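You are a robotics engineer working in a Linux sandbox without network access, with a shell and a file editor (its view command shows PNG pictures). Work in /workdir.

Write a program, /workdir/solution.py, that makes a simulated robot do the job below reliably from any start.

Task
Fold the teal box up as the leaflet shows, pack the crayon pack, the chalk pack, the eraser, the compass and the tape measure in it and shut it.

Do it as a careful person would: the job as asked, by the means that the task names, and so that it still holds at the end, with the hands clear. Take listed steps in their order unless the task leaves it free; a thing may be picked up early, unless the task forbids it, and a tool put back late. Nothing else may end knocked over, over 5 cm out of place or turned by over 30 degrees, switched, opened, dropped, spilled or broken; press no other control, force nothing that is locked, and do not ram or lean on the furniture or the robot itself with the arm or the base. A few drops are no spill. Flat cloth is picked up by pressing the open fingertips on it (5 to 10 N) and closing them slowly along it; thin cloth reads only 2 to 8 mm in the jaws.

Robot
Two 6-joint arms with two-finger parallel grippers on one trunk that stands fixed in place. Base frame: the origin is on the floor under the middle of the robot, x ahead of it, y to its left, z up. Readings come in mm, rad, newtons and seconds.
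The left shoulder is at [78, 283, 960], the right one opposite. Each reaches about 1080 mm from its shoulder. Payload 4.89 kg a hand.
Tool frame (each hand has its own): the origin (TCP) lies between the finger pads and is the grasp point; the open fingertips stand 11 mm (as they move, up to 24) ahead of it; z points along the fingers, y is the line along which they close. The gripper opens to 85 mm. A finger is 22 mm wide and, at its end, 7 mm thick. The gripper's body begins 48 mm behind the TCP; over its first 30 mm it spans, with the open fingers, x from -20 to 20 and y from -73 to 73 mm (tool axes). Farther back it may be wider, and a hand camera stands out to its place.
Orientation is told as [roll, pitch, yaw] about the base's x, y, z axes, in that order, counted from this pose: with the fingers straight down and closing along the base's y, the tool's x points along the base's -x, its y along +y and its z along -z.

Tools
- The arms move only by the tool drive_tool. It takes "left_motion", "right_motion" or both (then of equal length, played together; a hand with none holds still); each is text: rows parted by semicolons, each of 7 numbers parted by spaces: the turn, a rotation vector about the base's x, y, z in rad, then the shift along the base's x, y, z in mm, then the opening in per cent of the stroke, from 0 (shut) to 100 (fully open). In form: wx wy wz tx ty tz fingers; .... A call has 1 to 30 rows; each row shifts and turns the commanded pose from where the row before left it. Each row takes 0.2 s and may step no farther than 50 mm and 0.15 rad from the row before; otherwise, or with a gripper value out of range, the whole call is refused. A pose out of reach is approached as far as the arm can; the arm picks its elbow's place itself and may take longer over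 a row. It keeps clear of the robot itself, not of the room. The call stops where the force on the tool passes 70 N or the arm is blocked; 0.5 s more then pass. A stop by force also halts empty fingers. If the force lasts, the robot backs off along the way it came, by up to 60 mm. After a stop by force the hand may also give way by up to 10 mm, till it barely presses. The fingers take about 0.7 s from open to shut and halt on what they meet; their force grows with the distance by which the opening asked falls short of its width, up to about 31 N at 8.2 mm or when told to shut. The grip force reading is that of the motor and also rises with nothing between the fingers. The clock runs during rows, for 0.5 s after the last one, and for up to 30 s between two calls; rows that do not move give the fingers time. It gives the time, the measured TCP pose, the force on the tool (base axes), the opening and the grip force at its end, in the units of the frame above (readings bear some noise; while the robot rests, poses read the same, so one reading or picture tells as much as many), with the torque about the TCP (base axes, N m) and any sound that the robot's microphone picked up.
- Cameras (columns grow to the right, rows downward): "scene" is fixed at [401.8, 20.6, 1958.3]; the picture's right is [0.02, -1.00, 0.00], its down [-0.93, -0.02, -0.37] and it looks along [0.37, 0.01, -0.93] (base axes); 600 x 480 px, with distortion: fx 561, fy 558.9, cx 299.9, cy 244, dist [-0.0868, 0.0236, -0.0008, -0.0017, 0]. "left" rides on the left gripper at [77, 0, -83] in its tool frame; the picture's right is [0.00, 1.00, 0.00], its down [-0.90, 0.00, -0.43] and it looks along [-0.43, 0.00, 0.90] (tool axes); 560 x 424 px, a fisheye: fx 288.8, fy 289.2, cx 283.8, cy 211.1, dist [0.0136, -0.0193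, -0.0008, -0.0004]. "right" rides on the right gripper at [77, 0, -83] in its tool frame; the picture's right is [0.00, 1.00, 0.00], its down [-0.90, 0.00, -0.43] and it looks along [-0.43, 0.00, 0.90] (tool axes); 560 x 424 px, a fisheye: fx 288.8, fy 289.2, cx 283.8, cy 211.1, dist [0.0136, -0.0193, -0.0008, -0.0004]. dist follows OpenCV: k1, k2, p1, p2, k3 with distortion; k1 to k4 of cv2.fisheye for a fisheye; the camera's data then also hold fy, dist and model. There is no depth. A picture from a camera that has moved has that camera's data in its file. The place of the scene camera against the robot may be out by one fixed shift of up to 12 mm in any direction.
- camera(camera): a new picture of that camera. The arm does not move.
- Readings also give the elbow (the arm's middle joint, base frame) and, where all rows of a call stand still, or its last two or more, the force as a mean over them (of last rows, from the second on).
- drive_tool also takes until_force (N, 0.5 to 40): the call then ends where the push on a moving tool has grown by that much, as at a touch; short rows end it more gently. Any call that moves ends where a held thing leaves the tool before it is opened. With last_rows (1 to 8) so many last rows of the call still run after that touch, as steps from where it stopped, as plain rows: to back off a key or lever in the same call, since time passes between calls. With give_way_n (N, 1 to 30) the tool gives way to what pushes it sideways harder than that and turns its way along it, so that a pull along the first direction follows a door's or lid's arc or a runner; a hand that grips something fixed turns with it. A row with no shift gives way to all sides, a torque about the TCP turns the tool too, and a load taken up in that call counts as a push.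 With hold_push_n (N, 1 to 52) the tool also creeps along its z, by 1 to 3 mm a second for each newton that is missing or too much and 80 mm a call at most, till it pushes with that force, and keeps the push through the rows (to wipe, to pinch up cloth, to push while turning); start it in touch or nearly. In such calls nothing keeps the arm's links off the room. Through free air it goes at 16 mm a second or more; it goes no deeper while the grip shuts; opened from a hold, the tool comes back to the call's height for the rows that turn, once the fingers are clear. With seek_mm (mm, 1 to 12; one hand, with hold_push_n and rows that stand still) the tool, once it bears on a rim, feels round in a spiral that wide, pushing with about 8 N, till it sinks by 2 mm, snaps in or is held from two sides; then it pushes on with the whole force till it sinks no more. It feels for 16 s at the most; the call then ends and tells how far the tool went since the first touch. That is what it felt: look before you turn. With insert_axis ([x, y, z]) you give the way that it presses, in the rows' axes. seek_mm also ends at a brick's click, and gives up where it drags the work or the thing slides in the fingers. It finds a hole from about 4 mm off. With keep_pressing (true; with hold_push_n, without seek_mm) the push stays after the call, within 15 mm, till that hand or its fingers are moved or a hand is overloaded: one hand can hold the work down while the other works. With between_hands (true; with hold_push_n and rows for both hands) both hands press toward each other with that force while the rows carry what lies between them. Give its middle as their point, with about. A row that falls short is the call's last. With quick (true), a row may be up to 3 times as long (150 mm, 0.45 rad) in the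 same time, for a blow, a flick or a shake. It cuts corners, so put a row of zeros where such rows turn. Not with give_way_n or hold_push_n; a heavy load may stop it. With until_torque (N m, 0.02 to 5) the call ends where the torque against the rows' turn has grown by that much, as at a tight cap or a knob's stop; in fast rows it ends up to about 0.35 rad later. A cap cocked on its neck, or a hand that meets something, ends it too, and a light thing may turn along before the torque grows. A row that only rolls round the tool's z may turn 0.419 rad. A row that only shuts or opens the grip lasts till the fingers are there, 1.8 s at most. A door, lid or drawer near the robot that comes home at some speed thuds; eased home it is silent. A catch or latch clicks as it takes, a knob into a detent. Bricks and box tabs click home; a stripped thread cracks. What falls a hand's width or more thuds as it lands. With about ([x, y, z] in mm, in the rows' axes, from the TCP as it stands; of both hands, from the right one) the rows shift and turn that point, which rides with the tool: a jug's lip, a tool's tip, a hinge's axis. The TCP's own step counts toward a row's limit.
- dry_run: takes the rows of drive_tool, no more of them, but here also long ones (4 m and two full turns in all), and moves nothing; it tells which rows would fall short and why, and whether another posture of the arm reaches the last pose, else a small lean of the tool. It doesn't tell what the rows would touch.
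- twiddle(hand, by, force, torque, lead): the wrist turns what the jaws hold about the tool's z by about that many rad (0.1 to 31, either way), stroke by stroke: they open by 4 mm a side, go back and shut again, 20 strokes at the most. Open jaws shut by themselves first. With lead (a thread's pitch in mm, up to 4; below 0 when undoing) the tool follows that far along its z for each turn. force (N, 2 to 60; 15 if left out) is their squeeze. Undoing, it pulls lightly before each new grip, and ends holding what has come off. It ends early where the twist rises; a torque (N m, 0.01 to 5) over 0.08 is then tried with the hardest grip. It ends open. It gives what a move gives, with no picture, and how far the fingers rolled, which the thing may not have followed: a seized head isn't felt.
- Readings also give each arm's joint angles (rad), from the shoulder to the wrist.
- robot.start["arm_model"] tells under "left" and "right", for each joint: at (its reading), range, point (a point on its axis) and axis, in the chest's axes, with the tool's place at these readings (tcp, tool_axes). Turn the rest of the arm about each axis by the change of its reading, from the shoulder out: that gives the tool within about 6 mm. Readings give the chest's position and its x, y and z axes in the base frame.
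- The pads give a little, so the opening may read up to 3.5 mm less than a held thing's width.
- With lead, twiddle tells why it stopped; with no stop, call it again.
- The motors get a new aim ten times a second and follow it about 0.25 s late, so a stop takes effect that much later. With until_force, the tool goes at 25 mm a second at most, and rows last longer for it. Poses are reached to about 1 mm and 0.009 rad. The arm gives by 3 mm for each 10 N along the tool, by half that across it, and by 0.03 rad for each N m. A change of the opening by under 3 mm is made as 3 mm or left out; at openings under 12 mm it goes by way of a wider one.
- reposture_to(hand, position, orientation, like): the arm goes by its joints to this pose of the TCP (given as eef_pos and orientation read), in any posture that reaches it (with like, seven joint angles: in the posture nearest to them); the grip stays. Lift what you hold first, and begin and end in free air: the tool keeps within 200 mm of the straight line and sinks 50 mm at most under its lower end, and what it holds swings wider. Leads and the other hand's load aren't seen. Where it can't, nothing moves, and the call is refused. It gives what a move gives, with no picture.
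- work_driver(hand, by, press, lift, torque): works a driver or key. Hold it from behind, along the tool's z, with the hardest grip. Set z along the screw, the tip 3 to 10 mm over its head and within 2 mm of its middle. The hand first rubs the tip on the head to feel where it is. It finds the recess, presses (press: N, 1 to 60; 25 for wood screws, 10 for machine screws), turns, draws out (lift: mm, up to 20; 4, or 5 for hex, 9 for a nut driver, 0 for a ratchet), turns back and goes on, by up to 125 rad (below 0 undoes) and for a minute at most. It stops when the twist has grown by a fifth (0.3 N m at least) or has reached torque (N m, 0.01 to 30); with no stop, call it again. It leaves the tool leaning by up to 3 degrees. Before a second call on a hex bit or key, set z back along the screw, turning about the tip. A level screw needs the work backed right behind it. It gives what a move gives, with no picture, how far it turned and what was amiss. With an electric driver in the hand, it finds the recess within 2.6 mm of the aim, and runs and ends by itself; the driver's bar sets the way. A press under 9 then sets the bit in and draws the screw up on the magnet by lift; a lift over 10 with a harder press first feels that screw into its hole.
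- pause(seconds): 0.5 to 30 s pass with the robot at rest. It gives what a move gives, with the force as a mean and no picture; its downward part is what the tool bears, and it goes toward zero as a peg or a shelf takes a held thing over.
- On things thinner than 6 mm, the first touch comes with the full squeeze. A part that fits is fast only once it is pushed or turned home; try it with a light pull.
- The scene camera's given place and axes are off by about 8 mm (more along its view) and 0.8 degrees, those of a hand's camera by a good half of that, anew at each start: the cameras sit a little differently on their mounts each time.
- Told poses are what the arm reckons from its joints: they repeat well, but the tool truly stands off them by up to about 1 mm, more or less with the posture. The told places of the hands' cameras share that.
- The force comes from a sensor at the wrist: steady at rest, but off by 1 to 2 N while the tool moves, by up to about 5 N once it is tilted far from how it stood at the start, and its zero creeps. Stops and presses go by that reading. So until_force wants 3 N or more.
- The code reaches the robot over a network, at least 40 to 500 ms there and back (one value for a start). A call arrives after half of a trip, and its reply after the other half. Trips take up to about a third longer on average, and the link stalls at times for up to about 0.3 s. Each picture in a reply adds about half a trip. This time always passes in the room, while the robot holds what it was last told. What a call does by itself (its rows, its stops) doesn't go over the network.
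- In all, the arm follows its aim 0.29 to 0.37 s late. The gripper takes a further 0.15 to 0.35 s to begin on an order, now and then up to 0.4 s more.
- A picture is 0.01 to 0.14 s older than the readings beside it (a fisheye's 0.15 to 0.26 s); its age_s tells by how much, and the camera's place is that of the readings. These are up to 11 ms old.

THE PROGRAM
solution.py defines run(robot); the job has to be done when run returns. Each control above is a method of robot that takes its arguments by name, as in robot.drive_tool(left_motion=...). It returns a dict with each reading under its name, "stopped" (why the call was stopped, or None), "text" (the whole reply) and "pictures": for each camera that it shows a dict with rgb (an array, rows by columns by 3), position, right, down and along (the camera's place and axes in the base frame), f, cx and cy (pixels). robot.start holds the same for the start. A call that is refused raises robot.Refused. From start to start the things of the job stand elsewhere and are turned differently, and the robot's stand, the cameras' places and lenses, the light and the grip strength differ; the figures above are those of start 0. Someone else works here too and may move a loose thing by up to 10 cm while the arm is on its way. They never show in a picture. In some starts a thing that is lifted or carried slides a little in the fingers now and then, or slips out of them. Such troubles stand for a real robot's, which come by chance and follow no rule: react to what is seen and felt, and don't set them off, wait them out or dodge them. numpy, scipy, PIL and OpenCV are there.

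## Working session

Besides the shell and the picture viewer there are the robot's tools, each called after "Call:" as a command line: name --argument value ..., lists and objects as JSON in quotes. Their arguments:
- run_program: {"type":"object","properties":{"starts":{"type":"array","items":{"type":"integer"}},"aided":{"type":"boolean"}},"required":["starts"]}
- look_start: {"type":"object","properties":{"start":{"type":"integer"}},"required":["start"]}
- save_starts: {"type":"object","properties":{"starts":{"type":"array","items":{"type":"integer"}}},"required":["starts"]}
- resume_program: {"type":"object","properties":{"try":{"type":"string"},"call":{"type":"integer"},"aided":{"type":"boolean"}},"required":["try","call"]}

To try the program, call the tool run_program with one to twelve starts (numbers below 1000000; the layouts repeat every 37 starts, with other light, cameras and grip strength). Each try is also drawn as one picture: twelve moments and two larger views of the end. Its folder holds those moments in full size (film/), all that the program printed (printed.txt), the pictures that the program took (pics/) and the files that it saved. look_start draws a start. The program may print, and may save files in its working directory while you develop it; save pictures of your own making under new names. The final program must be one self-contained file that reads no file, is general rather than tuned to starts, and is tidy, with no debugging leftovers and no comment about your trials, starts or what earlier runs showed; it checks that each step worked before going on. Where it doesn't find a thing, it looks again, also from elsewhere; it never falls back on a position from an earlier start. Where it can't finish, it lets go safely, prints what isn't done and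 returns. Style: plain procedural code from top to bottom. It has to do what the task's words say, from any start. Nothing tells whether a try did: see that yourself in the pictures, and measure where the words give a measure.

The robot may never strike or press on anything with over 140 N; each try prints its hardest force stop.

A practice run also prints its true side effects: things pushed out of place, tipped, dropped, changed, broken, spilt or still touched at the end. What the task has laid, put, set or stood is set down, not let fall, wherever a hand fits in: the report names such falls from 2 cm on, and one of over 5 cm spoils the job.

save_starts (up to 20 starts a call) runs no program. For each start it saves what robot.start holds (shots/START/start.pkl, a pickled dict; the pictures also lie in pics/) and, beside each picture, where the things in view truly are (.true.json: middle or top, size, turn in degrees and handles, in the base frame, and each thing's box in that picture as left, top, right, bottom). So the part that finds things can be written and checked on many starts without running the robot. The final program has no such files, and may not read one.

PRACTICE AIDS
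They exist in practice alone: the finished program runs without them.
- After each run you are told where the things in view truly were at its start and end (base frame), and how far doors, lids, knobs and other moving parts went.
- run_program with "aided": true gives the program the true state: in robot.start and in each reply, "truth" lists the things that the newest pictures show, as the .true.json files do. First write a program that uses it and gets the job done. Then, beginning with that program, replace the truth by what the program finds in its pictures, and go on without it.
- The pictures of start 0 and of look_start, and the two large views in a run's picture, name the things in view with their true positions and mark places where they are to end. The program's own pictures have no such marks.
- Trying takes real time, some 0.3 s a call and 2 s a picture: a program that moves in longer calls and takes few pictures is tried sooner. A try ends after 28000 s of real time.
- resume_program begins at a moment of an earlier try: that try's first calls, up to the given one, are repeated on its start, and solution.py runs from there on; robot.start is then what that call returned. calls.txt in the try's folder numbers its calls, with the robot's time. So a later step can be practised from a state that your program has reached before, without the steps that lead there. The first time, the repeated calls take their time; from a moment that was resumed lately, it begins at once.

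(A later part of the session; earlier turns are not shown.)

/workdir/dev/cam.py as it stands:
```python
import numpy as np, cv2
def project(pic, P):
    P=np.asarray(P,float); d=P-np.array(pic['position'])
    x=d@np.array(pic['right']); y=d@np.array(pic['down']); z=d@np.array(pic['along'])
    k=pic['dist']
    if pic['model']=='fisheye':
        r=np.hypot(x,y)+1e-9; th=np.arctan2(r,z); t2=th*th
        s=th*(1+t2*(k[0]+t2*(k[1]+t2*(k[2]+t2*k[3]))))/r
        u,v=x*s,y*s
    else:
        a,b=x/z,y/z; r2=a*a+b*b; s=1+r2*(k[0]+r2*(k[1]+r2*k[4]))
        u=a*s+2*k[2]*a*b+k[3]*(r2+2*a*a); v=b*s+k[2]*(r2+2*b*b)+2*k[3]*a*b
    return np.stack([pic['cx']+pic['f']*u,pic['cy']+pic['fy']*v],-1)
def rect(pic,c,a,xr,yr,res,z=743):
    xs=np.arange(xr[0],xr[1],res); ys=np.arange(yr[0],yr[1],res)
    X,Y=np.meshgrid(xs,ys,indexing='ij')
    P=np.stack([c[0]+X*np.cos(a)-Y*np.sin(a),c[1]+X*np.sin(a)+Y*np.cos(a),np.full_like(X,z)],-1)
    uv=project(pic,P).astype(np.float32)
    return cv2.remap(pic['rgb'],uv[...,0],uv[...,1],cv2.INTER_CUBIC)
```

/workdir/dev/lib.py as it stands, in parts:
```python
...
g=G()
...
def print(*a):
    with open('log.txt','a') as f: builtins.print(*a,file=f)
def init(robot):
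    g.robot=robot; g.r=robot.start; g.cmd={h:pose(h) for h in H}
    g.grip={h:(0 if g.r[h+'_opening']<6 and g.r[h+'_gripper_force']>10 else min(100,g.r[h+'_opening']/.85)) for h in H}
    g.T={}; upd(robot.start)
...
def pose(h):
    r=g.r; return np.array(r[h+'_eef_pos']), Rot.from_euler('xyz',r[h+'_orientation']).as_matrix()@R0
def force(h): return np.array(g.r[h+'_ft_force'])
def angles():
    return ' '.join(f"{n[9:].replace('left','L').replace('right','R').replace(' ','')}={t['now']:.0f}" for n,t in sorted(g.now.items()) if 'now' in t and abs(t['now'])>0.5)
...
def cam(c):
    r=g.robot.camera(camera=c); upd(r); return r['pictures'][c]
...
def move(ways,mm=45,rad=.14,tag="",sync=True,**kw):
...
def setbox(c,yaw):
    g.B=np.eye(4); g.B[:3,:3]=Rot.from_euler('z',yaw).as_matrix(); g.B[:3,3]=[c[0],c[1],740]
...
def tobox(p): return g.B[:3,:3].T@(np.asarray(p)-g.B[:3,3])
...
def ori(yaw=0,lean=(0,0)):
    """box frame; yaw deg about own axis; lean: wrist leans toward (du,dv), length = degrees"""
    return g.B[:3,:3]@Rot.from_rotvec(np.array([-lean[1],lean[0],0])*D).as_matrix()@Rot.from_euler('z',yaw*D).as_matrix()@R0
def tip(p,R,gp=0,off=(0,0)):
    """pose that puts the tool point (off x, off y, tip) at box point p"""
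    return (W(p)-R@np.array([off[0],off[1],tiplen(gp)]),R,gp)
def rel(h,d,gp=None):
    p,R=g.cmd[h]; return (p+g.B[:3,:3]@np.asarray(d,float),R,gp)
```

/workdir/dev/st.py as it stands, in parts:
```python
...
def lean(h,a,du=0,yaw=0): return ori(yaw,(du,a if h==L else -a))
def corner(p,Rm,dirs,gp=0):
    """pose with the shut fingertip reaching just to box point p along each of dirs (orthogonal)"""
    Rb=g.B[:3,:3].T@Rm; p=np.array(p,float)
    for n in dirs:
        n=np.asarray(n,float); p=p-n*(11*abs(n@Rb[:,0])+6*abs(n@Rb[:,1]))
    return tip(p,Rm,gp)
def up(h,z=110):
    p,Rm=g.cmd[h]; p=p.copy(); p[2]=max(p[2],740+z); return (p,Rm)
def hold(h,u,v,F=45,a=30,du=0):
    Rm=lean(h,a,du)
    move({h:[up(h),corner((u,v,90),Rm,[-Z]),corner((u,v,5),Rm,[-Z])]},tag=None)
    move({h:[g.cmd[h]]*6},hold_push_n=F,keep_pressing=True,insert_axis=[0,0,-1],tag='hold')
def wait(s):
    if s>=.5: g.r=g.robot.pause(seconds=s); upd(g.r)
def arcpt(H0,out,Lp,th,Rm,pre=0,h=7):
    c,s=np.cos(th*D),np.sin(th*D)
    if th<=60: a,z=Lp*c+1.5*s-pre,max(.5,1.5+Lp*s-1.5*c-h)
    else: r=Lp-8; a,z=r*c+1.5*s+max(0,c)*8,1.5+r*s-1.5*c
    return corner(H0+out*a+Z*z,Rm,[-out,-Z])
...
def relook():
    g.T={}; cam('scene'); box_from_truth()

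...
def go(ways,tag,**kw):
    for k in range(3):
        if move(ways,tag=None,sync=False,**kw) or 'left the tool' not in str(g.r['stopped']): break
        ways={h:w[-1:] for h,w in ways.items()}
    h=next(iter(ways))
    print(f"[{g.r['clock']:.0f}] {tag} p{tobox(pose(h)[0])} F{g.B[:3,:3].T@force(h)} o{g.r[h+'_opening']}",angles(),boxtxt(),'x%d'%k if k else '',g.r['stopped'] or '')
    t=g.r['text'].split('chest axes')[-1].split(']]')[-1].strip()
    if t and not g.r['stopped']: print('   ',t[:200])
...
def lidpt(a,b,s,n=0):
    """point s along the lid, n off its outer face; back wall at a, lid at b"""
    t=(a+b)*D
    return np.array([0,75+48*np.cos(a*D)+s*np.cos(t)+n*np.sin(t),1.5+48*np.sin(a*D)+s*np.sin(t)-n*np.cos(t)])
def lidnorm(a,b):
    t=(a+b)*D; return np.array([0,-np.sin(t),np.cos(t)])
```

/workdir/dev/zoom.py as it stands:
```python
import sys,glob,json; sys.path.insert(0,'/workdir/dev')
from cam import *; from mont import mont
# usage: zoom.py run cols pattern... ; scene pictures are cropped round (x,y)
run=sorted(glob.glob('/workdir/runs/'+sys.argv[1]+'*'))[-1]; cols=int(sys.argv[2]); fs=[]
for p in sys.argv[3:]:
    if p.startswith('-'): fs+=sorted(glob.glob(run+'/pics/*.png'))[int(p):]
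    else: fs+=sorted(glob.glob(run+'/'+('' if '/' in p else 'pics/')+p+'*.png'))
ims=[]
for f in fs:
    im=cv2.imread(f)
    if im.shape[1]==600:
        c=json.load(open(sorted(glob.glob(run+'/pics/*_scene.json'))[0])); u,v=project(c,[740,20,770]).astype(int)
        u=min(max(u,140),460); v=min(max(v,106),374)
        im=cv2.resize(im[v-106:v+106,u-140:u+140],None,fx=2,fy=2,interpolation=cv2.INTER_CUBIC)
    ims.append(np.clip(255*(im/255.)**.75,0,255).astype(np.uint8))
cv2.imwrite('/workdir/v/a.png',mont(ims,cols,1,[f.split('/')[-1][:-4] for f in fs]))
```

View /workdir/v/a.png

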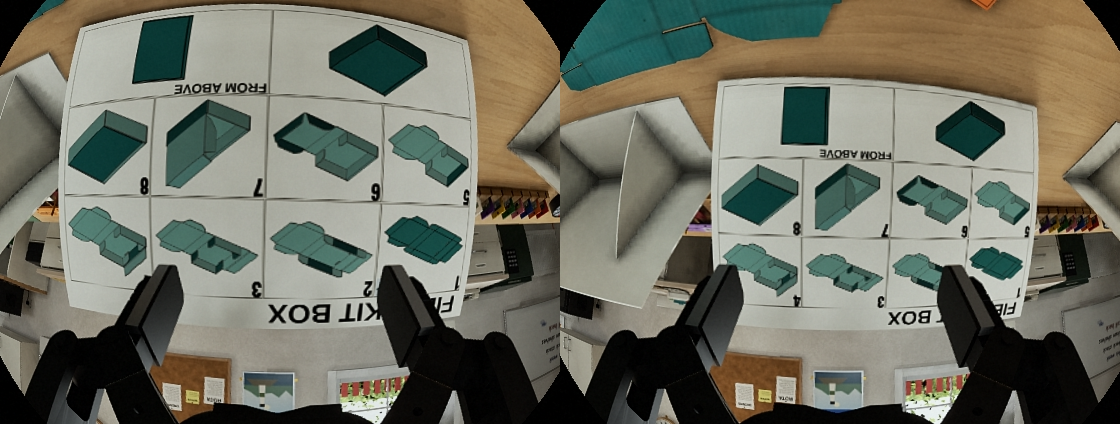

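View /workdir/v/blank_raw.png

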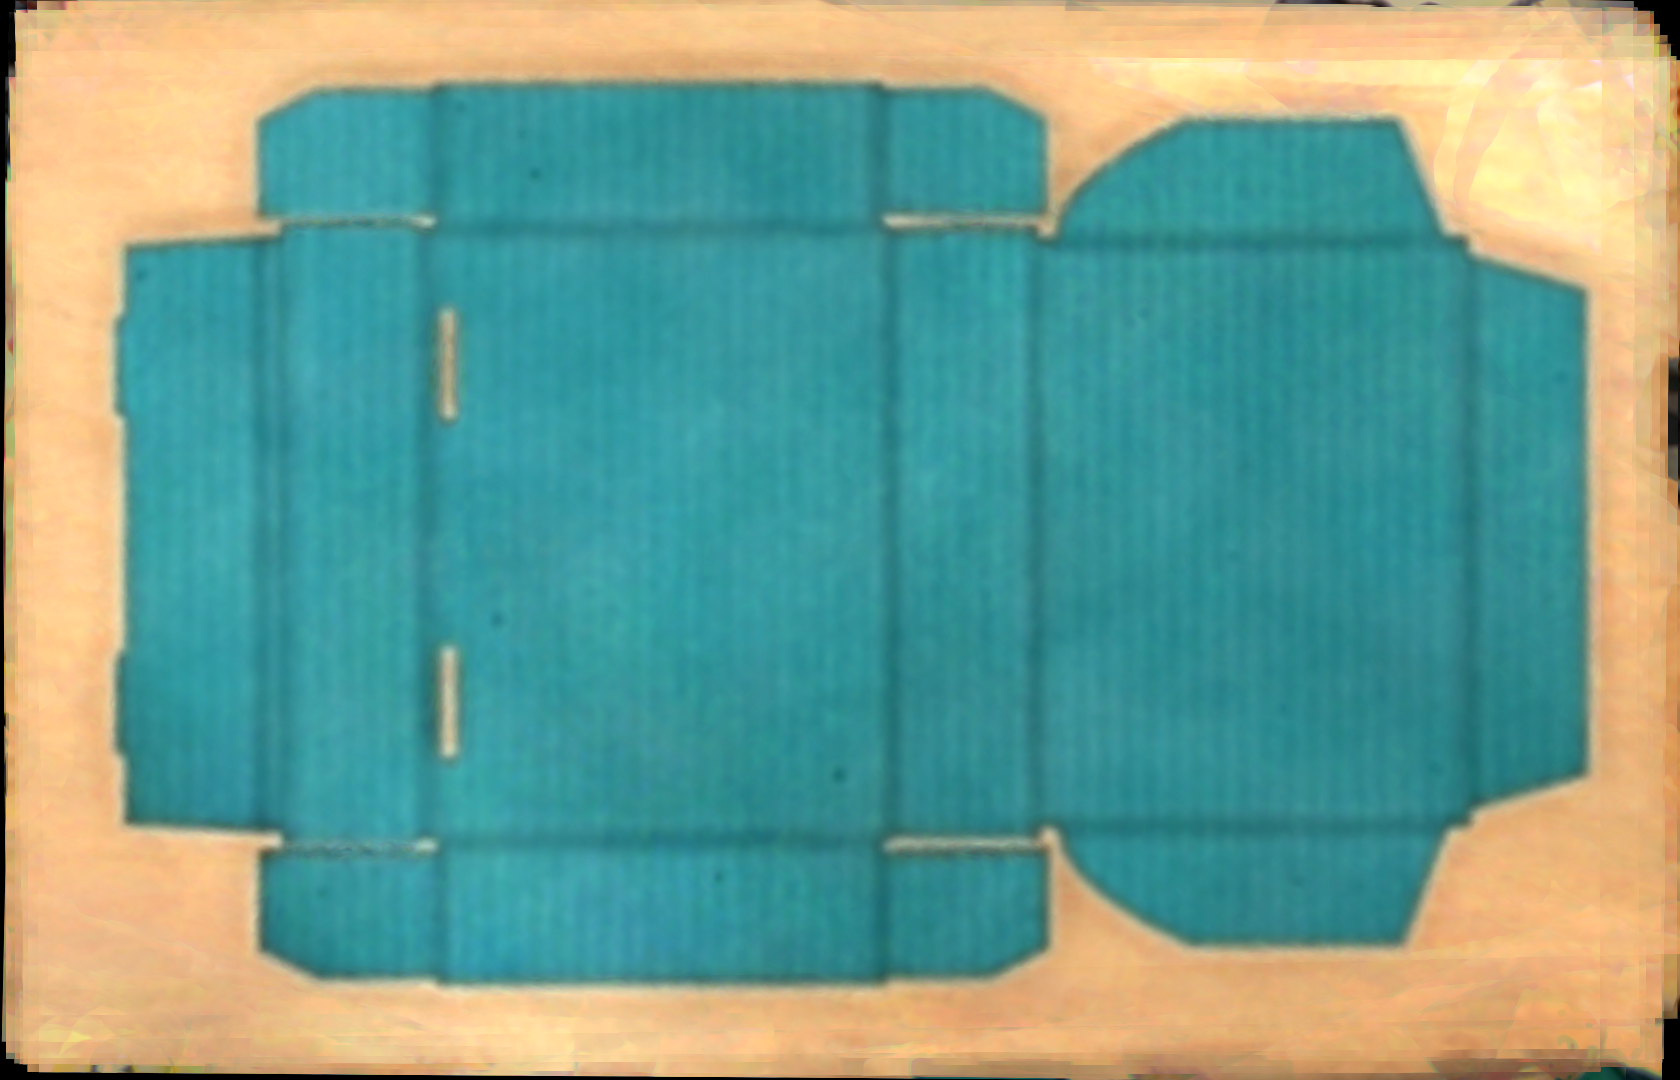

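```bash
cd /workdir; grep -E " (289|290|288)\.[0-9] s" runs/033_start3/calls.txt; cat >> dev/st.py <<'E'
def unhold(h):
    move({h:[rel(h,(0,0,15))]},tag=None); g.cmd[h]=(pose(h)[0],g.cmd[h][1])
def flapgrip(a,ln,gp,r=18):
    f=(90-ln)*D
    return tip(lidpt(a,0,143)+np.array([0,np.cos(f),np.sin(f)])*r,ori(0,(0,ln)),gp)
def straddle(b,a=88,lam=27,w=85,back=0):
    """left jaws open: rear finger behind the back wall, front finger on the lid"""
    Rm=ori(0,(0,lam)); v1=76.5+42*np.cos(a*D)+back; v2=v1-w*np.cos(lam*D)
    Hh=lidpt(a,b,0,1.5); z2=Hh[2]+(Hh[1]-v2)*np.tan((180-a-b)*D)
    return tip((0,v2,z2),Rm,w/.85,off=(0,-w/2))
E
cat > solution.py <<'E'
import sys; sys.path.insert(0,'/workdir/dev')
from st import *
def run(robot):
    init(robot); setbox((765,-64),2*D); g.grip[L]=0; g.grip[R]=0
    relook()
    Rl=ori(-90); H0=np.array((0,266,0.))
    move({L:[arcpt(H0,V,40,t,Rl,pre=4,h=12) for t in list(np.arange(20,60,6))+[60,70,80,90]]},tag='flap')
    move({L:[arcpt(H0,V,40,t,Rl) for t in (75,60,45)]+[rel(L,(0,30,70))]},tag='free')
    Rl=lean(L,25); H0=np.array((-97,212,0.))
    move({L:[up(L,110),corner(H0-U*50+Z*90,Rl,[U,-Z]),*[corner(H0-U*50+Z*1,Rl,[U,-Z])]*3]},tag=None)
    ths=list(np.arange(20,60,6))+list(np.linspace(60,163,9))
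    move({L:[arcpt(H0,-U,41,t,Rl,pre=4,h=12) for t in ths]},tag='bent'); wait(8)
    move({L:[arcpt(H0,-U,41,t,Rl) for t in np.linspace(160,65,5)]+[up(L,100)]},tag='free')
    unhold(R); hold(R,0,15,35,20); relook()
    p=flapgrip(0,35,35)
    move({L:[up(L,110),(p[0]-p[1][:,2]*60,p[1],35),p,p]},tag='atflap')
    go({L:[flapgrip(0,35,0)]*4},'pinch')
    go({L:[flapgrip(a,35-a*.85,0) for a in (10,20,35,50,70)]},'lift'); wait(2)
    go({L:[flapgrip(a,35-a*.85,0) for a in (60,50,42)]},'lower')
    go({L:[rel(L,(0,0,0),gp) for gp in (10,20,30,40,50,60,60)]},'open')
    go({L:[rel(L,(0,0,60),60)]},'clear')
    Rl=lean(L,35)
    move({L:[tip((0,310,220),Rl),tip((0,300,80),Rl),tip((0,225,80),Rl)]},tag='behind')
    def at(a,b,s=125): return corner(lidpt(a,b,s,1.5),Rl,[lidnorm(a,b)])
    go({L:[at(a,0) for a in (40,50,60,70,80,88)]},'up')
    unhold(R); Rr=lean(R,30)
    move({R:[up(R,110),tip((0,-72,80),Rr),tip((0,-72,58),Rr)]},tag=None)
    move({R:[g.cmd[R]]*6},hold_push_n=20,keep_pressing=True,insert_axis=[0,0,-1],tag='hold')
    go({L:[at(90,b) for b in (15,30,42)]},'b42')
    cam('right'); cam('scene')
E
```

```text
128 288.2 s drive_tool
129 289.7 s drive_tool
```

Call:
resume_program --try "033_start3" --call 129 --aided true

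```text
start 3: the program ran to its end; ended at 354 s after 26 calls; force stops 0; side effects: kit box is still touched; picture: runs/039_start3/film.png
truly, at the start (base frame, mm): teal box middle [812.0, -67.0, 741.0], turned 0.0 degrees; crayon pack middle [844.0, 332.0, 749.0], turned 158.0 degrees; teal box inside top [812.0, -66.0, 743.0], turned 0.0 degrees; chalk pack middle [738.0, 352.0, 750.0], turned -94.0 degrees; eraser middle [911.0, -321.0, 748.0], turned -29.0 degrees; compass middle [814.0, -328.0, 748.0], turned 69.0 degrees; tape measure middle [950.0, -482.0, 749.0], turned -7.0 degrees; teal box left lid wing middle [698.0, 132.0, 741.0], turned to 0.0 degrees (shut 90.0, open 0.0); teal box left back ear middle [687.0, 33.0, 741.0], turned to 0.0 degrees (shut 90.0, open 0.0); teal box left front ear middle [686.0, -169.0, 741.0], turned to -0.0 degrees (shut 90.0, open 0.0); teal box inner wall middle [811.0, -223.0, 741.0], turned to -0.0 degrees (shut 90.0, open 0.0); teal box wall top middle [811.0, -196.0, 741.0], turned to -0.0 degrees (shut 90.0, open 0.0); teal box left side middle [686.0, -67.0, 741.0], turned to 0.0 degrees (shut 90.0, open 0.0); teal box front wall middle [811.0, -168.0, 741.0], turned to -0.0 degrees (shut 90.0, open 0.0); teal box lid middle [813.0, 129.0, 741.0], turned to 0.0 degrees (shut 90.0, open 0.0); teal box lid flap middle [813.0, 220.0, 741.0], turned to 0.0 degrees (shut 90.0, open 0.0)
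truly, at the end (base frame, mm): teal box middle [768.0, -193.0, 741.0], turned 2.0 degrees; crayon pack middle [844.0, 332.0, 749.0], turned 158.0 degrees; teal box inside top [768.0, -191.0, 743.0], turned 2.0 degrees; eraser middle [911.0, -321.0, 748.0], turned -29.0 degrees; compass middle [814.0, -328.0, 748.0], turned 69.0 degrees; tape measure middle [950.0, -482.0, 749.0], turned -7.0 degrees; teal box back wall middle [765.0, -95.0, 754.0], turned to 31.5 degrees (shut 90.0, open 0.0); teal box left back ear middle [691.0, -119.0, 766.0], turned to 84.8 degrees (shut 90.0, open 0.0); teal box right back ear middle [841.0, -114.0, 766.0], turned to 83.7 degrees (shut 90.0, open 0.0); teal box lid middle [763.0, -14.0, 804.0], turned to -0.1 degrees (shut 90.0, open 0.0); teal box left side middle [666.0, -196.0, 766.0], turned to 89.9 degrees (shut 90.0, open 0.0); teal box right side middle [870.0, -189.0, 766.0], turned to 89.2 degrees (shut 90.0, open 0.0); teal box lid flap middle [761.0, 53.0, 860.0], turned to 42.3 degrees (shut 90.0, open 0.0); teal box inner wall middle [770.0, -262.0, 766.0], turned to 88.9 degrees (shut 90.0, open 0.0); teal box wall top middle [770.0, -266.0, 790.0], turned to 90.3 degrees (shut 90.0, open 0.0); teal box front wall middle [770.0, -269.0, 766.0], turned to 89.4 degrees (shut 90.0, open 0.0)
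truly, parts that move: teal box left lid wing turns from 90 (shut) to 0 (open) degrees: 0 at the start, 0 to 160.6 on the way, 95.7 at the end; teal box left back ear turns from 90 (shut) to 0 (open) degrees: 0 at the start, 0 to 89 on the way, 84.8 at the end; teal box left front ear turns from 90 (shut) to 0 (open) degrees: -0 at the start, -0 to -0 on the way, -0 at the end; teal box inner wall turns from 90 (shut) to 0 (open) degrees: -0 at the start, -0 to 88.9 on the way, 88.9 at the end; teal box wall top turns from 90 (shut) to 0 (open) degrees: -0 at the start, -0 to 92.4 on the way, 90.3 at the end; teal box left side turns from 90 (shut) to 0 (open) degrees: 0 at the start, 0 to 90.6 on the way, 89.9 at the end; teal box front wall turns from 90 (shut) to 0 (open) degrees: -0 at the start, -0 to 89.4 on the way, 89.4 at the end; teal box lid turns from 90 (shut) to 0 (open) degrees: 0 at the start, -0.1 to 9.2 on the way, -0.1 at the end
```

```bash
cd /workdir; dev/l '([LR](side|frontear|backear)|frontwall|innerwall|walltop)=[0-9-]+ '; tail -1 runs/039_start3/calls.txt
```

```text
[293] flap l: p[ -0.3 279.5 58.1] F[ 0.1 4. -1.7] Llidwing=20 lidflap=87 Rlidwing=94 box [765.0, -66.0, 742.0] 2.0
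[296] free l: p[ -0.1 308.7 127.8] F[-0.2 0.6 -0.2] Llidwing=20 lidflap=42 Rlidwing=94 box [765.0, -66.0, 742.0] 2.0
[304] bent l: p[-76.7 221.7 37.5] F[-2.2 -0.6 3.2] Llidwing=160 lidflap=42 Rlidwing=94 box [765.0, -65.0, 742.0] 2.0
[316] free l: p[-77.1 222.7 99.5] F[-0.1 0.6 0.5] Llidwing=96 lidflap=42 Rlidwing=94 box [765.0, -65.0, 742.0] 2.0
[321] hold r: p[-2.9 7.4 25.8] F[-8.1 -1.9 36.6] Llidwing=96 @764,-65 2.0
[325] atflap l: p[ 0.4 289.5 34.7] F[0.4 0.6 1. ] o30.1 lidflap=42 @764,-65 2.0
[327] pinch p[ 0.6 289.6 36.1] F[ 2.6 -4.1 1.1] o2.8 lidflap=54 @764,-65 2.0 
[330] lift p[ 0.2 123.5 219.2] F[ 2.9 0.6 -2.8] o2.8 backwall=63 lidflap=42 @764,-64 2.0 
[334] lower p[ 0.3 216.7 171.8] F[-1.6 -1. -0.6] o2.8 backwall=39 lidflap=48 @765,-64 2.0 
[338] open p[ 0.5 216.6 171.8] F[-0.3 0.3 0. ] o51.1 backwall=25 lidflap=42 @765,-64 2.0 
[339] clear p[ -0.1 216.7 232. ] F[-0.4 0.6 0.2] o51.1 backwall=25 lidflap=42 @765,-64 2.0 
[342] behind l: p[ 0.3 239.8 101.1] F[0.6 3.2 3. ] backwall=31 lid=6 lidflap=60 @765,-65 2.0
[344] up p[ -0.2 102. 194.4] F[1.3 2. 1. ] backwall=81 lid=9 lidflap=42 @765,-65 2.0 
[350] hold r: p[ -1. -83.4 39.8] F[ 1.2 0.4 -0.4] backwall=40 lidflap=42 @768,-192 2.0
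[353] b42 p[ -0.5 7.6 165.2] F[0.4 0.7 0.9] backwall=32 lidflap=42 @768,-193 2.0 
155 353.5 s camera
```

```bash
cd /workdir; grep -E " 34[345]\.[0-9] s" runs/039_start3/calls.txt; cat >> dev/st.py <<'E'
def flappt(b,f,r,Rm,a=88,pre=0):
    t=(a+b+f)*D; n=np.array([0,-np.sin(t),np.cos(t)])
    return corner(lidpt(a,b,143)+np.array([0,np.cos(t),np.sin(t)])*r+n*(pre-1.5),Rm,[n])
E
cat > solution.py <<'E'
import sys; sys.path.insert(0,'/workdir/dev')
from st import *
def run(robot):
    init(robot); setbox((764.6,-63),2*D); g.grip[L]=0; g.grip[R]=0
    Rl=lean(L,35)
    def at(a,b,s=125): return corner(lidpt(a,b,s,1.5),Rl,[lidnorm(a,b)])
    go({L:[at(a,0) for a in (80,70,60,50,40,33)]},'down')
    unhold(R); Rr=lean(R,42)
    move({R:[up(R,110),tip((0,-71,80),Rr),tip((0,-71,59),Rr)]},tag=None)
    move({R:[g.cmd[R]]*6},hold_push_n=20,keep_pressing=True,insert_axis=[0,0,-1],tag='hold')
    go({L:[at(a,0) for a in (50,60,70,80,88)]+[at(90,b,s) for b,s in ((15,125),(30,115),(42,105),(50,100))]},'b50')
    p=straddle(52); tp=tobox(p[0]+p[1]@np.array([0,-42.5,11])); print(tp)
    go({L:[tip(tp,p[1],w/.85,off=(0,-w/2)) for w in (0,17,34,51,68,85,85)]},'straddle')
    go({L:[straddle(56)]},'b56')
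    cam('right')
    move({R:[rel(R,(0,-10,12)),rel(R,(0,-60,40))]},tag='Roff'); g.cmd[R]=(pose(R)[0],g.cmd[R][1])
    go({R:[tip((0,-130,160),Rr),flappt(58,30,28,Rr)]},'near')
    for b,f,r in ((58,50,28),(58,70,28),(58,85,28),(60,100,28),(69,101,27),(77,103,19)):
        go({R:[flappt(b,f,r,Rr)],L:[straddle(b)]},f'b{b}f{f}'); print('   L',force(L))
    cam('right')
    move({R:[rel(R,(0,-15,5)),tip((0,-90,120),Rr)]},tag='Roff')
    go({R:[tip((0,-50,110),lean(R,30)),tip((0,-50,85),lean(R,30))]},'over')
    go({R:[tip((0,-52,35),lean(R,30))]},'press',until_force=18)
    go({L:[rel(L,(0,8,10)),rel(L,(0,60,80))]},'Loff')
    go({R:[rel(R,(0,0,12))]},'R+12')
    go({R:[rel(R,(0,-60,100))]},'Roff'); wait(20); print(angles())
    cam('right'); cam('scene'); print(angles())
E
```

```text
149 344.2 s drive_tool
150 345.3 s drive_tool
```

Call:
resume_program --try "039_start3" --call 149 --aided true

```text
start 3: the program ran to its end; ended at 403 s after 26 calls; force stops 0; side effects: kit box lid is still touched; picture: runs/040_start3/film.png
truly, at the start (base frame, mm): teal box middle [812.0, -67.0, 741.0], turned 0.0 degrees; crayon pack middle [844.0, 332.0, 749.0], turned 158.0 degrees; teal box inside top [812.0, -66.0, 743.0], turned 0.0 degrees; chalk pack middle [738.0, 352.0, 750.0], turned -94.0 degrees; eraser middle [911.0, -321.0, 748.0], turned -29.0 degrees; compass middle [814.0, -328.0, 748.0], turned 69.0 degrees; tape measure middle [950.0, -482.0, 749.0], turned -7.0 degrees; teal box left lid wing middle [698.0, 132.0, 741.0], turned to 0.0 degrees (shut 90.0, open 0.0); teal box left back ear middle [687.0, 33.0, 741.0], turned to 0.0 degrees (shut 90.0, open 0.0); teal box left front ear middle [686.0, -169.0, 741.0],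 turned to -0.0 degrees (shut 90.0, open 0.0); teal box inner wall middle [811.0, -223.0, 741.0], turned to -0.0 degrees (shut 90.0, open 0.0); teal box wall top middle [811.0, -196.0, 741.0], turned to -0.0 degrees (shut 90.0, open 0.0); teal box left side middle [686.0, -67.0, 741.0], turned to 0.0 degrees (shut 90.0, open 0.0); teal box front wall middle [811.0, -168.0, 741.0], turned to -0.0 degrees (shut 90.0, open 0.0); teal box lid middle [813.0, 129.0, 741.0], turned to 0.0 degrees (shut 90.0, open 0.0); teal box lid flap middle [813.0, 220.0, 741.0], turned to 0.0 degrees (shut 90.0, open 0.0)
truly, at the end (base frame, mm): teal box middle [767.0, -55.0, 741.0], turned 2.0 degrees; crayon pack middle [844.0, 332.0, 749.0], turned 158.0 degrees; teal box inside top [767.0, -53.0, 743.0], turned 2.0 degrees; chalk pack middle [738.0, 352.0, 750.0], turned -94.0 degrees; eraser middle [911.0, -321.0, 748.0], turned -29.0 degrees; compass middle [814.0, -328.0, 748.0], turned 69.0 degrees; tape measure middle [950.0, -482.0, 749.0], turned -7.0 degrees; teal box lid middle [765.0, 17.0, 848.0], turned to 55.2 degrees (shut 90.0, open 0.0); teal box lid flap middle [766.0, -24.0, 928.0], turned to 17.0 degrees (shut 90.0, open 0.0); teal box left lid wing middle [670.0, -3.0, 843.0], turned to 95.5 degrees (shut 90.0, open 0.0); teal box right lid wing middle [861.0, 2.0, 843.0], turned to 94.1 degrees (shut 90.0, open 0.0); teal box back wall middle [764.0, 34.0, 762.0], turned to 58.7 degrees (shut 90.0, open 0.0); teal box left back ear middle [690.0, 17.0, 766.0], turned to 87.5 degrees (shut 90.0, open 0.0); teal box right back ear middle [839.0, 22.0, 766.0], turned to 87.1 degrees (shut 90.0, open 0.0); teal box wall top middle [769.0, -129.0, 790.0], turned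 to 89.9 degrees (shut 90.0, open 0.0); teal box front wall middle [769.0, -132.0, 766.0], turned to 89.4 degrees (shut 90.0, open 0.0)
truly, parts that move: teal box left lid wing turns from 90 (shut) to 0 (open) degrees: 0 at the start, 0 to 160.6 on the way, 95.5 at the end; teal box left back ear turns from 90 (shut) to 0 (open) degrees: 0 at the start, 0 to 90.1 on the way, 87.5 at the end; teal box left front ear turns from 90 (shut) to 0 (open) degrees: -0 at the start, -0 to -0 on the way, -0 at the end; teal box inner wall turns from 90 (shut) to 0 (open) degrees: -0 at the start, -0 to 89.3 on the way, 89.3 at the end; teal box wall top turns from 90 (shut) to 0 (open) degrees: -0 at the start, -0 to 92.2 on the way, 89.9 at the end; teal box left side turns from 90 (shut) to 0 (open) degrees: 0 at the start, 0 to 90.5 on the way, 89.8 at the end; teal box front wall turns from 90 (shut) to 0 (open) degrees: -0 at the start, -0 to 89.4 on the way, 89.4 at the end; teal box lid turns from 90 (shut) to 0 (open) degrees: 0 at the start, -0.3 to 89.3 on the way, 55.2 at the end
```

```bash
cd /workdir; dev/l '([LR](side|frontear|backear|lidwing)|frontwall|innerwall|walltop)=[0-9-]+ '; python3 dev/zoom.py 040 2 -4
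```

```text
[346] down p[ 0.2 237.8 109.9] F[0.6 0.6 2. ] backwall=39 lid=1 lidflap=44 @765,-64 2.0 
[352] hold r: p[ -1.5 -87.6 71.8] F[-4. 1.4 19.8] backwall=37 lid=1 lidflap=43 box [765.0, -71.0, 742.0] 1.0
[354] b50 p[ 0.6 13.8 135.7] F[0.8 1.6 2.7] backwall=90 lid=46 lidflap=42 box [765.0, -71.0, 742.0] 1.0 
[ -0. 2.2 113.9]
[357] straddle p[ 0.5 45.5 104.4] F[0.7 0.1 2.7] o85.2 backwall=90 lid=46 lidflap=42 box [765.0, -71.0, 742.0] 1.0 
[358] b56 p[ 0.3 45.6 96.5] F[1. 0.6 3.2] o85.2 backwall=90 lid=50 lidflap=42 @765,-71 1.0 
[360] Roff r: p[ -1.5 -147.2 102.5] F[ 1.3 0.8 -1.1] backwall=90 lid=49 lidflap=42 @766,-74 1.0
[362] near p[ -0.4 -85.7 155.7] F[ 1.9 -0.5 0.3] backwall=89 lid=51 lidflap=55 @766,-75 1.0 
[364] b58f50 p[ -0.3 -86.1 144.1] F[ 2.2 0.2 -0.1] backwall=90 lid=54 lidflap=55 @766,-67 2.0 
 L [0.8 0.4 0.7]
[365] b58f70 p[ -0.2 -82.5 133. ] F[ 1.4 -0.1 -0.1] backwall=90 lid=59 lidflap=54 @766,-58 2.0 
 L [0.4 0.4 0.8]
[366] b58f85 p[ 0.3 -78.1 127.9] F[ 1.3 -0.1 -0.6] backwall=90 lid=61 lidflap=54 @766,-51 2.0 
 L [0.6 0.5 0.6]
[367] b60f100 p[ -0.3 -75.1 118.9] F[ 1. 0.4 -0.4] backwall=90 lid=64 lidflap=54 @765,-45 2.0 
 L [0.3 1. 2. ]
[368] b69f101 p[ 0.1 -81.6 98.1] F[ 1.2 -0.1 -0.5] backwall=90 lid=74 lidflap=46 @766,-49 2.0 
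 L [0.2 4.3 9.2]
[369] b77f103 p[ 0.1 -84.6 86.3] F[ 1.4 0.6 -0.7] backwall=91 lid=80 lidflap=43 @766,-54 2.0 
 L [-0.5 5.6 16.7]
[371] Roff r: p[ -0.7 -106. 138.2] F[ 1.2 0.8 -1.2] backwall=91 lid=80 lidflap=43 @766,-54 2.0
[373] over p[ 0.2 -62.8 106.4] F[ 1.2 0.4 -0.7] backwall=90 lid=79 lidflap=43 @767,-55 2.0 
[376] press p[ 0.1 -64.1 77.3] F[-0. 1.5 2.3] backwall=89 lid=89 lidflap=4 @767,-55 2.0 UF
[378] Loff p[ 1.6 105.8 149.5] F[0.4 0.7 0.7] o84.9 backwall=89 lid=89 lidflap=4 @767,-55 2.0 
[379] R+12 p[ 0.4 -63.9 87.1] F[ 1.4 0.5 -0.6] backwall=90 lid=86 lidflap=14 @767,-55 2.0 
[381] Roff p[ 0.2 -123.3 187.2] F[ 1.1 0.3 -1.1] backwall=59 lid=55 lidflap=17 @767,-55 2.0 
backwall=59 lid=55 lidflap=17 walltop=90
backwall=59 lid=55 lidflap=17 walltop=90
```

```bash
cd /workdir; grep -E " 35[345]\.[0-9] s" runs/040_start3/calls.txt; cat >> dev/st.py <<'E'
def straddle(b,a=88,w=85,z1=33,back=0):
    P1=np.array([76.5+(z1-1.5)/np.tan(a*D)+back,z1]); Hh=lidpt(a,b,0,1.5)[1:]; d=np.array([np.cos((a+b)*D),np.sin((a+b)*D)])
    q=Hh-P1; s=-q@d+np.sqrt((q@d)**2-q@q+w*w); P2=Hh+s*d
    Rm=ori(0,(0,np.arctan2(P2[1]-P1[1],P1[0]-P2[0])/D))
    return tip((0,*P2),Rm,w/.85,off=(0,-w/2))
E
cat > solution.py <<'E'
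import sys; sys.path.insert(0,'/workdir/dev')
from st import *
def run(robot):
    init(robot); setbox((765,-69),1.3*D); g.grip[L]=0; g.grip[R]=0
    Rr=lean(R,42); relook()
    p=straddle(50,back=6); tp=tobox(p[0]+p[1]@np.array([0,-42.5,11])); print(tp)
    go({L:[tip(tp,p[1],w/.85,off=(0,-w/2)) for w in (0,17,34,51,68,85,85)]},'straddle')
    go({L:[straddle(58)]},'b58')
    cam('right')
    move({R:[rel(R,(0,-10,12)),rel(R,(0,-60,40))]},tag='Roff'); g.cmd[R]=(pose(R)[0],g.cmd[R][1])
    go({R:[tip((0,-130,160),Rr),flappt(58,30,28,Rr)]},'near')
    for b,f,r in ((58,50,28),(58,70,28),(58,85,28),(60,100,28),(69,101,27),(77,103,19)):
        go({R:[flappt(b,f,r,Rr)],L:[straddle(b)]},f'b{b}f{f}'); print('   L',force(L))
    cam('right')
    move({R:[rel(R,(0,-15,5)),tip((0,-90,120),Rr)]},tag='Roff')
    go({R:[tip((0,-50,110),lean(R,30)),tip((0,-50,85),lean(R,30))]},'over')
    go({R:[tip((0,-52,35),lean(R,30))]},'press',until_force=18)
    go({L:[rel(L,(0,8,10)),rel(L,(0,60,80))]},'Loff')
    go({R:[rel(R,(0,0,12))]},'R+12')
    go({R:[rel(R,(0,-60,100))]},'Roff'); wait(20); print(angles())
    cam('right'); cam('scene'); print(angles())
E
```

```text
154 354.5 s drive_tool
```

Call:
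resume_program --try "040_start3" --call 154 --aided true

```text
start 3: the program ran to its end; ended at 402 s after 22 calls; force stops 0; side effects: kit box lid is still touched; picture: runs/041_start3/film.png
truly, at the start (base frame, mm): teal box middle [812.0, -67.0, 741.0], turned 0.0 degrees; crayon pack middle [844.0, 332.0, 749.0], turned 158.0 degrees; teal box inside top [812.0, -66.0, 743.0], turned 0.0 degrees; chalk pack middle [738.0, 352.0, 750.0], turned -94.0 degrees; eraser middle [911.0, -321.0, 748.0], turned -29.0 degrees; compass middle [814.0, -328.0, 748.0], turned 69.0 degrees; tape measure middle [950.0, -482.0, 749.0], turned -7.0 degrees; teal box left lid wing middle [698.0, 132.0, 741.0], turned to 0.0 degrees (shut 90.0, open 0.0); teal box left back ear middle [687.0, 33.0, 741.0], turned to 0.0 degrees (shut 90.0, open 0.0); teal box left front ear middle [686.0, -169.0, 741.0], turned to -0.0 degrees (shut 90.0, open 0.0); teal box inner wall middle [811.0, -223.0, 741.0], turned to -0.0 degrees (shut 90.0, open 0.0); teal box wall top middle [811.0, -196.0, 741.0], turned to -0.0 degrees (shut 90.0, open 0.0); teal box left side middle [686.0, -67.0, 741.0], turned to 0.0 degrees (shut 90.0, open 0.0); teal box front wall middle [811.0, -168.0, 741.0], turned to -0.0 degrees (shut 90.0, open 0.0); teal box lid middle [813.0, 129.0, 741.0], turned to 0.0 degrees (shut 90.0, open 0.0); teal box lid flap middle [813.0, 220.0, 741.0], turned to 0.0 degrees (shut 90.0, open 0.0)
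truly, at the end (base frame, mm): teal box middle [765.0, -72.0, 741.0], turned 2.0 degrees; crayon pack middle [844.0, 332.0, 749.0], turned 158.0 degrees; teal box inside top [765.0, -71.0, 743.0], turned 2.0 degrees; chalk pack middle [738.0, 352.0, 750.0], turned -94.0 degrees; eraser middle [911.0, -321.0, 748.0], turned -29.0 degrees; compass middle [814.0, -328.0, 748.0], turned 69.0 degrees; tape measure middle [950.0, -482.0, 749.0], turned -7.0 degrees; teal box lid middle [763.0, 4.0, 848.0], turned to 54.7 degrees (shut 90.0, open 0.0); teal box lid flap middle [763.0, -28.0, 933.0], turned to -1.8 degrees (shut 90.0, open 0.0); teal box left lid wing middle [668.0, -16.0, 845.0], turned to 95.5 degrees (shut 90.0, open 0.0); teal box right lid wing middle [859.0, -11.0, 845.0], turned to 93.9 degrees (shut 90.0, open 0.0); teal box back wall middle [762.0, 18.0, 762.0], turned to 56.7 degrees (shut 90.0, open 0.0); teal box right back ear middle [837.0, 4.0, 766.0], turned to 87.0 degrees (shut 90.0, open 0.0); teal box left back ear middle [688.0, 0.0, 766.0], turned to 87.4 degrees (shut 90.0, open 0.0); teal box wall top middle [767.0, -146.0, 790.0], turned to 90.0 degrees (shut 90.0, open 0.0); teal box front wall middle [767.0, -149.0, 766.0], turned to 89.4 degrees (shut 90.0, open 0.0)
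truly, parts that move: teal box left lid wing turns from 90 (shut) to 0 (open) degrees: 0 at the start, 0 to 95.6 on the way, 95.5 at the end; teal box left back ear turns from 90 (shut) to 0 (open) degrees: 0 at the start, 0 to 90.1 on the way, 87.4 at the end; teal box left front ear turns from 90 (shut) to 0 (open) degrees: -0 at the start, -0 to 89.6 on the way, 89.6 at the end; teal box inner wall turns from 90 (shut) to 0 (open) degrees: -0 at the start, -0 to 89.1 on the way, 89.1 at the end; teal box wall top turns from 90 (shut) to 0 (open) degrees: -0 at the start, -0 to 90.3 on the way, 90 at the end; teal box left side turns from 90 (shut) to 0 (open) degrees: 0 at the start, 0 to 89.9 on the way, 89.8 at the end; teal box front wall turns from 90 (shut) to 0 (open) degrees: -0 at the start, -0 to 89.4 on the way, 89.4 at the end; teal box lid turns from 90 (shut) to 0 (open) degrees: 0 at the start, 0 to 91.2 on the way, 54.7 at the end
```

```bash
cd /workdir; dev/l '([LR](side|frontear|backear|lidwing)|frontwall|innerwall|walltop)=[0-9-]+ '; python3 dev/zoom.py 041 2 -4
```

```text
[ 0. 26.9 96.3]
[358] straddle p[-0. 64.1 72.4] F[1.4 1.4 4.1] o85.2 backwall=90 lid=45 lidflap=42 @765,-71 1.0 
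[359] b58 p[ 0.3 56.4 72.3] F[1.6 4.4 5.6] o86.5 backwall=90 lid=50 lidflap=39 @765,-71 1.0 
[360] Roff r: p[ -1.6 -141. 102. ] F[ 1.5 0.6 -0.9] backwall=90 lid=50 lidflap=36 @765,-78 1.0
[362] near p[ 0.4 -86.3 155.8] F[ 1.8 -0.4 0.2] backwall=90 lid=51 lidflap=51 @765,-79 1.0 
[364] b58f50 p[ 0.4 -86.4 144.1] F[ 1.4 -0.3 0. ] backwall=90 lid=55 lidflap=52 @765,-73 1.0 
 L [0.8 0.7 1.6]
[365] b58f70 p[ -0.3 -82.4 133.4] F[ 1.3 -0.7 0.5] backwall=90 lid=58 lidflap=58 @764,-67 1.0 
 L [0.7 1.7 1.7]
[366] b58f85 p[ 0.5 -78.4 128. ] F[ 0.7 -2.2 0.6] backwall=89 lid=59 lidflap=71 @765,-67 2.0 
 L [0.9 3.1 1.1]
[368] b60f100 p[ 0.5 -76.4 119.7] F[ 1.1 -4.1 1.5] backwall=87 lid=63 lidflap=80 @765,-67 2.0 
 L [0.9 5.6 1. ]
[369] b69f101 p[ 0.7 -83. 99.1] F[ 1.2 -3. 0.7] backwall=85 lid=74 lidflap=80 @765,-68 2.0 
 L [0.5 5.1 0.9]
[370] b77f103 p[ 0.4 -85.9 86.2] F[ 1.7 -4.3 -0.7] backwall=86 lid=79 lidflap=78 @765,-68 2.0 
 L [0.3 6.3 2. ]
[372] Roff r: p[ 0.4 -106.5 138.6] F[ 1.4 0.6 -1.4] backwall=88 lid=77 lidflap=43 @764,-69 2.0
[374] over p[ 0.5 -62.3 106.3] F[ 1.4 0.7 -0.3] backwall=89 lid=77 lidflap=43 @764,-69 2.0 
[376] press p[ 0.5 -62.8 75.6] F[0.9 0.5 2.1] backwall=88 lid=91 lidflap=-11 @764,-69 2.0 UF
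[378] Loff p[ -1.3 104.2 142. ] F[0.7 0.4 0.5] o84.9 backwall=88 lid=91 lidflap=-9 @764,-69 2.0 
[379] R+12 p[ 0.2 -63.3 86.1] F[ 1.5 0.4 -0.6] backwall=88 lid=87 lidflap=-5 @764,-69 2.0 
[380] Roff p[ -0. -124. 186.2] F[ 1.4 0.4 -1.3] backwall=57 lid=55 lidflap=-2 @765,-72 2.0 
backwall=57 lid=55 lidflap=-2 walltop=90
backwall=57 lid=55 lidflap=-2 walltop=90
```

```bash
cd /workdir; cat >> dev/st.py <<'E'
def tuck(rho,psi,Rm,Hh=(77,49.5)):
    return tip((0,Hh[0]+rho*np.cos(psi*D),Hh[1]+rho*np.sin(psi*D)),Rm,0,off=(0,6.5))
E
cat > solution.py <<'E'
import sys; sys.path.insert(0,'/workdir/dev')
from st import *
def run(robot):
    init(robot); setbox((765,-69),1.3*D); g.grip[L]=0; g.grip[R]=0
    Rr=lean(R,38); relook()
    st=lambda b,**k: straddle(b,z1=38,**k)
    p=st(48,back=5); tp=tobox(p[0]+p[1]@np.array([0,-42.5,11])); print(tp)
    go({L:[tip(tp,p[1],w/.85,off=(0,-w/2)) for w in (0,17,34,51,68,85,85)]},'straddle')
    go({L:[st(52,back=1)]},'b52')
    move({R:[rel(R,(0,-10,12)),rel(R,(0,-60,40))]},tag='Roff'); g.cmd[R]=(pose(R)[0],g.cmd[R][1])
    go({R:[tip((0,-130,170),Rr),tuck(178,138,Rr)]},'near')
    for b,rho,psi in ((55,172,148),(56,162,153),(57,150,156),(58,142,158),(59,135,159),(67,135,167),(75,135,175),(81,135,175.5)):
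        go({R:[tuck(rho,psi,Rr)],L:[st(b)]},f'b{b} {rho}'); print('   L',force(L))
    cam('right')
    move({R:[rel(R,(0,-15,5)),tip((0,-90,120),Rr)]},tag='Roff')
    go({R:[tip((0,-50,110),lean(R,30)),tip((0,-50,85),lean(R,30))]},'over')
    go({R:[tip((0,-52,35),lean(R,30))]},'press',until_force=18)
    go({L:[rel(L,(0,8,10)),rel(L,(0,60,80))]},'Loff')
    go({R:[rel(R,(0,0,12))]},'R+12')
    go({R:[rel(R,(0,-60,100))]},'Roff'); wait(20); print(angles())
    cam('right'); cam('scene'); print(angles())
E
```

```text
(no output)
```

Call:
resume_program --try "040_start3" --call 154 --aided true

```text
start 3: the program ran to its end; ended at 404 s after 23 calls; force stops 0; side effects: none; picture: runs/042_start3/film.png
truly, at the start (base frame, mm): teal box middle [812.0, -67.0, 741.0], turned 0.0 degrees; crayon pack middle [844.0, 332.0, 749.0], turned 158.0 degrees; teal box inside top [812.0, -66.0, 743.0], turned 0.0 degrees; chalk pack middle [738.0, 352.0, 750.0], turned -94.0 degrees; eraser middle [911.0, -321.0, 748.0], turned -29.0 degrees; compass middle [814.0, -328.0, 748.0], turned 69.0 degrees; tape measure middle [950.0, -482.0, 749.0], turned -7.0 degrees; teal box left lid wing middle [698.0, 132.0, 741.0], turned to 0.0 degrees (shut 90.0, open 0.0); teal box left back ear middle [687.0, 33.0, 741.0], turned to 0.0 degrees (shut 90.0, open 0.0); teal box left front ear middle [686.0, -169.0, 741.0], turned to -0.0 degrees (shut 90.0, open 0.0); teal box inner wall middle [811.0, -223.0, 741.0], turned to -0.0 degrees (shut 90.0, open 0.0); teal box wall top middle [811.0, -196.0, 741.0], turned to -0.0 degrees (shut 90.0, open 0.0); teal box left side middle [686.0, -67.0, 741.0], turned to 0.0 degrees (shut 90.0, open 0.0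); teal box front wall middle [811.0, -168.0, 741.0], turned to -0.0 degrees (shut 90.0, open 0.0); teal box lid middle [813.0, 129.0, 741.0], turned to 0.0 degrees (shut 90.0, open 0.0); teal box lid flap middle [813.0, 220.0, 741.0], turned to 0.0 degrees (shut 90.0, open 0.0)
truly, at the end (base frame, mm): crayon pack middle [844.0, 332.0, 749.0], turned 158.0 degrees; teal box inside top [765.0, -70.0, 743.0], turned 1.0 degrees; chalk pack middle [738.0, 352.0, 750.0], turned -94.0 degrees; eraser middle [911.0, -321.0, 748.0], turned -29.0 degrees; compass middle [814.0, -328.0, 748.0], turned 69.0 degrees; tape measure middle [950.0, -482.0, 749.0], turned -7.0 degrees; teal box back wall middle [764.0, 6.0, 766.0], turned to 87.6 degrees (shut 90.0, open 0.0); teal box lid middle [765.0, -65.0, 786.0], turned to 95.1 degrees (shut 90.0, open 0.0); teal box wall top middle [767.0, -146.0, 790.0], turned to 90.0 degrees (shut 90.0, open 0.0); teal box front wall middle [767.0, -149.0, 766.0], turned to 89.4 degrees (shut 90.0, open 0.0); teal box inner wall middle [767.0, -142.0, 766.0], turned to 89.4 degrees (shut 90.0, open 0.0); teal box lid flap middle [766.0, -137.0, 763.0], turned to 84.3 degrees (shut 90.0, open 0.0); teal box left lid wing middle [670.0, -69.0, 768.0], turned to 94.7 degrees (shut 90.0, open 0.0); teal box left side middle [664.0, -74.0, 766.0], turned to 89.8 degrees (shut 90.0, open 0.0); teal box right side middle [867.0, -70.0, 766.0], turned to 89.7 degrees (shut 90.0, open 0.0); ticket book leaflet middle [1113.0, -225.0, 873.0], turned 90.0 degrees
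truly, parts that move: teal box left lid wing turns from 90 (shut) to 0 (open) degrees: 0 at the start, 0 to 95.6 on the way, 94.7 at the end; teal box left back ear turns from 90 (shut) to 0 (open) degrees: 0 at the start, 0 to 90 on the way, 89.3 at the end; teal box left front ear turns from 90 (shut) to 0 (open) degrees: -0 at the start, -0 to -0 on the way, -0 at the end; teal box inner wall turns from 90 (shut) to 0 (open) degrees: -0 at the start, -0 to 89.4 on the way, 89.4 at the end; teal box wall top turns from 90 (shut) to 0 (open) degrees: -0 at the start, -0 to 90.2 on the way, 90 at the end; teal box left side turns from 90 (shut) to 0 (open) degrees: 0 at the start, 0 to 89.8 on the way, 89.8 at the end; teal box front wall turns from 90 (shut) to 0 (open) degrees: -0 at the start, -0 to 89.4 on the way, 89.4 at the end; teal box lid turns from 90 (shut) to 0 (open) degrees: 0 at the start, 0 to 95.1 on the way, 95.1 at the end
```

```bash
cd /workdir; dev/l '([LR](side|frontear|backear|lidwing)|frontwall|innerwall|walltop)=[0-9-]+ '; python3 dev/zoom.py 042 3 -3
```

```text
[ -0. 25.6 100.9]
[358] straddle p[-0.3 62.1 76.4] F[1.5 1.5 3.7] o85.2 backwall=90 lid=44 lidflap=42 @765,-71 1.0 
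[359] b52 p[-0.1 57.9 76.3] F[1.6 2.7 2.1] o85.2 backwall=90 lid=48 lidflap=42 box [765.0, -71.0, 743.0] 1.0 t1 
[360] Roff r: p[ -1.4 -140.5 102.9] F[ 1.1 0.9 -1.2] backwall=90 lid=46 lidflap=42 @765,-75 1.0
[362] near p[ 0. -76.2 183.6] F[ 1.2 0.6 -1.5] backwall=90 lid=44 lidflap=42 @765,-78 1.0 
[364] b55 172 p[ -0.2 -89.8 155.9] F[ 1.5 0.7 -0.4] backwall=90 lid=50 lidflap=52 @765,-79 1.0 
 L [0.3 0.6 1.1]
[365] b56 162 p[ 0.2 -88.5 138.3] F[ 1.9 0.7 -0.1] backwall=90 lid=56 lidflap=54 @765,-69 1.0 
 L [1. 0.9 0.7]
[366] b57 150 p[ 0.2 -82.3 126.4] F[ 0.5 -2.4 1.3] backwall=90 lid=58 lidflap=72 @765,-67 1.0 
 L [1.4 2.8 1.8]
[367] b58 142 p[ 0.4 -77.7 118.7] F[ 2.2 -3.1 1.8] backwall=89 lid=60 lidflap=85 @765,-67 1.0 
 L [0.5 3.8 0.7]
[368] b59 135 p[ 0. -72. 113.1] F[ 1.9 -3.7 1.4] backwall=88 lid=62 lidflap=99 @765,-67 1.0 
 L [-0.4 5.6 1.2]
[370] b67 135 p[ 0.3 -76.5 95.6] F[ 1.4 -2.6 0.7] backwall=88 lid=69 lidflap=101 @765,-68 1.0 
 L [0.2 5.4 1. ]
[371] b75 135 p[ 0.7 -80.2 77.3] F[ 1.6 -3.8 0.7] backwall=86 lid=78 lidflap=99 box [765.0, -68.0, 742.0] 1.0 
 L [-0.4 6. 0. ]
[372] b81 135 p[ 0.6 -80.8 73.4] F[ 2.4 -5. -3.7] backwall=86 lid=81 lidflap=100 @766,-69 1.0 
 L [-1.1 7. 4.7]
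[374] Roff r: p[ 0.3 -106. 138.7] F[ 1.8 0.5 -0.8] backwall=86 lid=82 lidflap=92 @765,-71 1.0
[375] over p[ 0.9 -63.1 106.4] F[ 1.2 0.4 -0.8] backwall=86 lid=82 lidflap=92 @765,-72 1.0 
[378] press p[ 0.9 -64.4 67.9] F[1. 1. 2.5] backwall=88 lid=95 lidflap=84 @765,-72 1.0 UF
[380] Loff p[ -0.7 100. 142.6] F[0.3 0.6 0.2] o84.9 backwall=88 lid=95 lidflap=84 @765,-72 1.0 
[381] R+12 p[ 0.5 -64.4 77.9] F[ 1.2 0.5 -0.8] backwall=88 lid=95 lidflap=84 @765,-72 1.0 
[382] Roff p[ 0.5 -124.9 178.4] F[ 1.3 0.5 -1.1] backwall=88 lid=95 lidflap=84 @765,-72 1.0 
backwall=88 lid=95 lidflap=84 walltop=90
backwall=88 lid=95 lidflap=84 walltop=90
```

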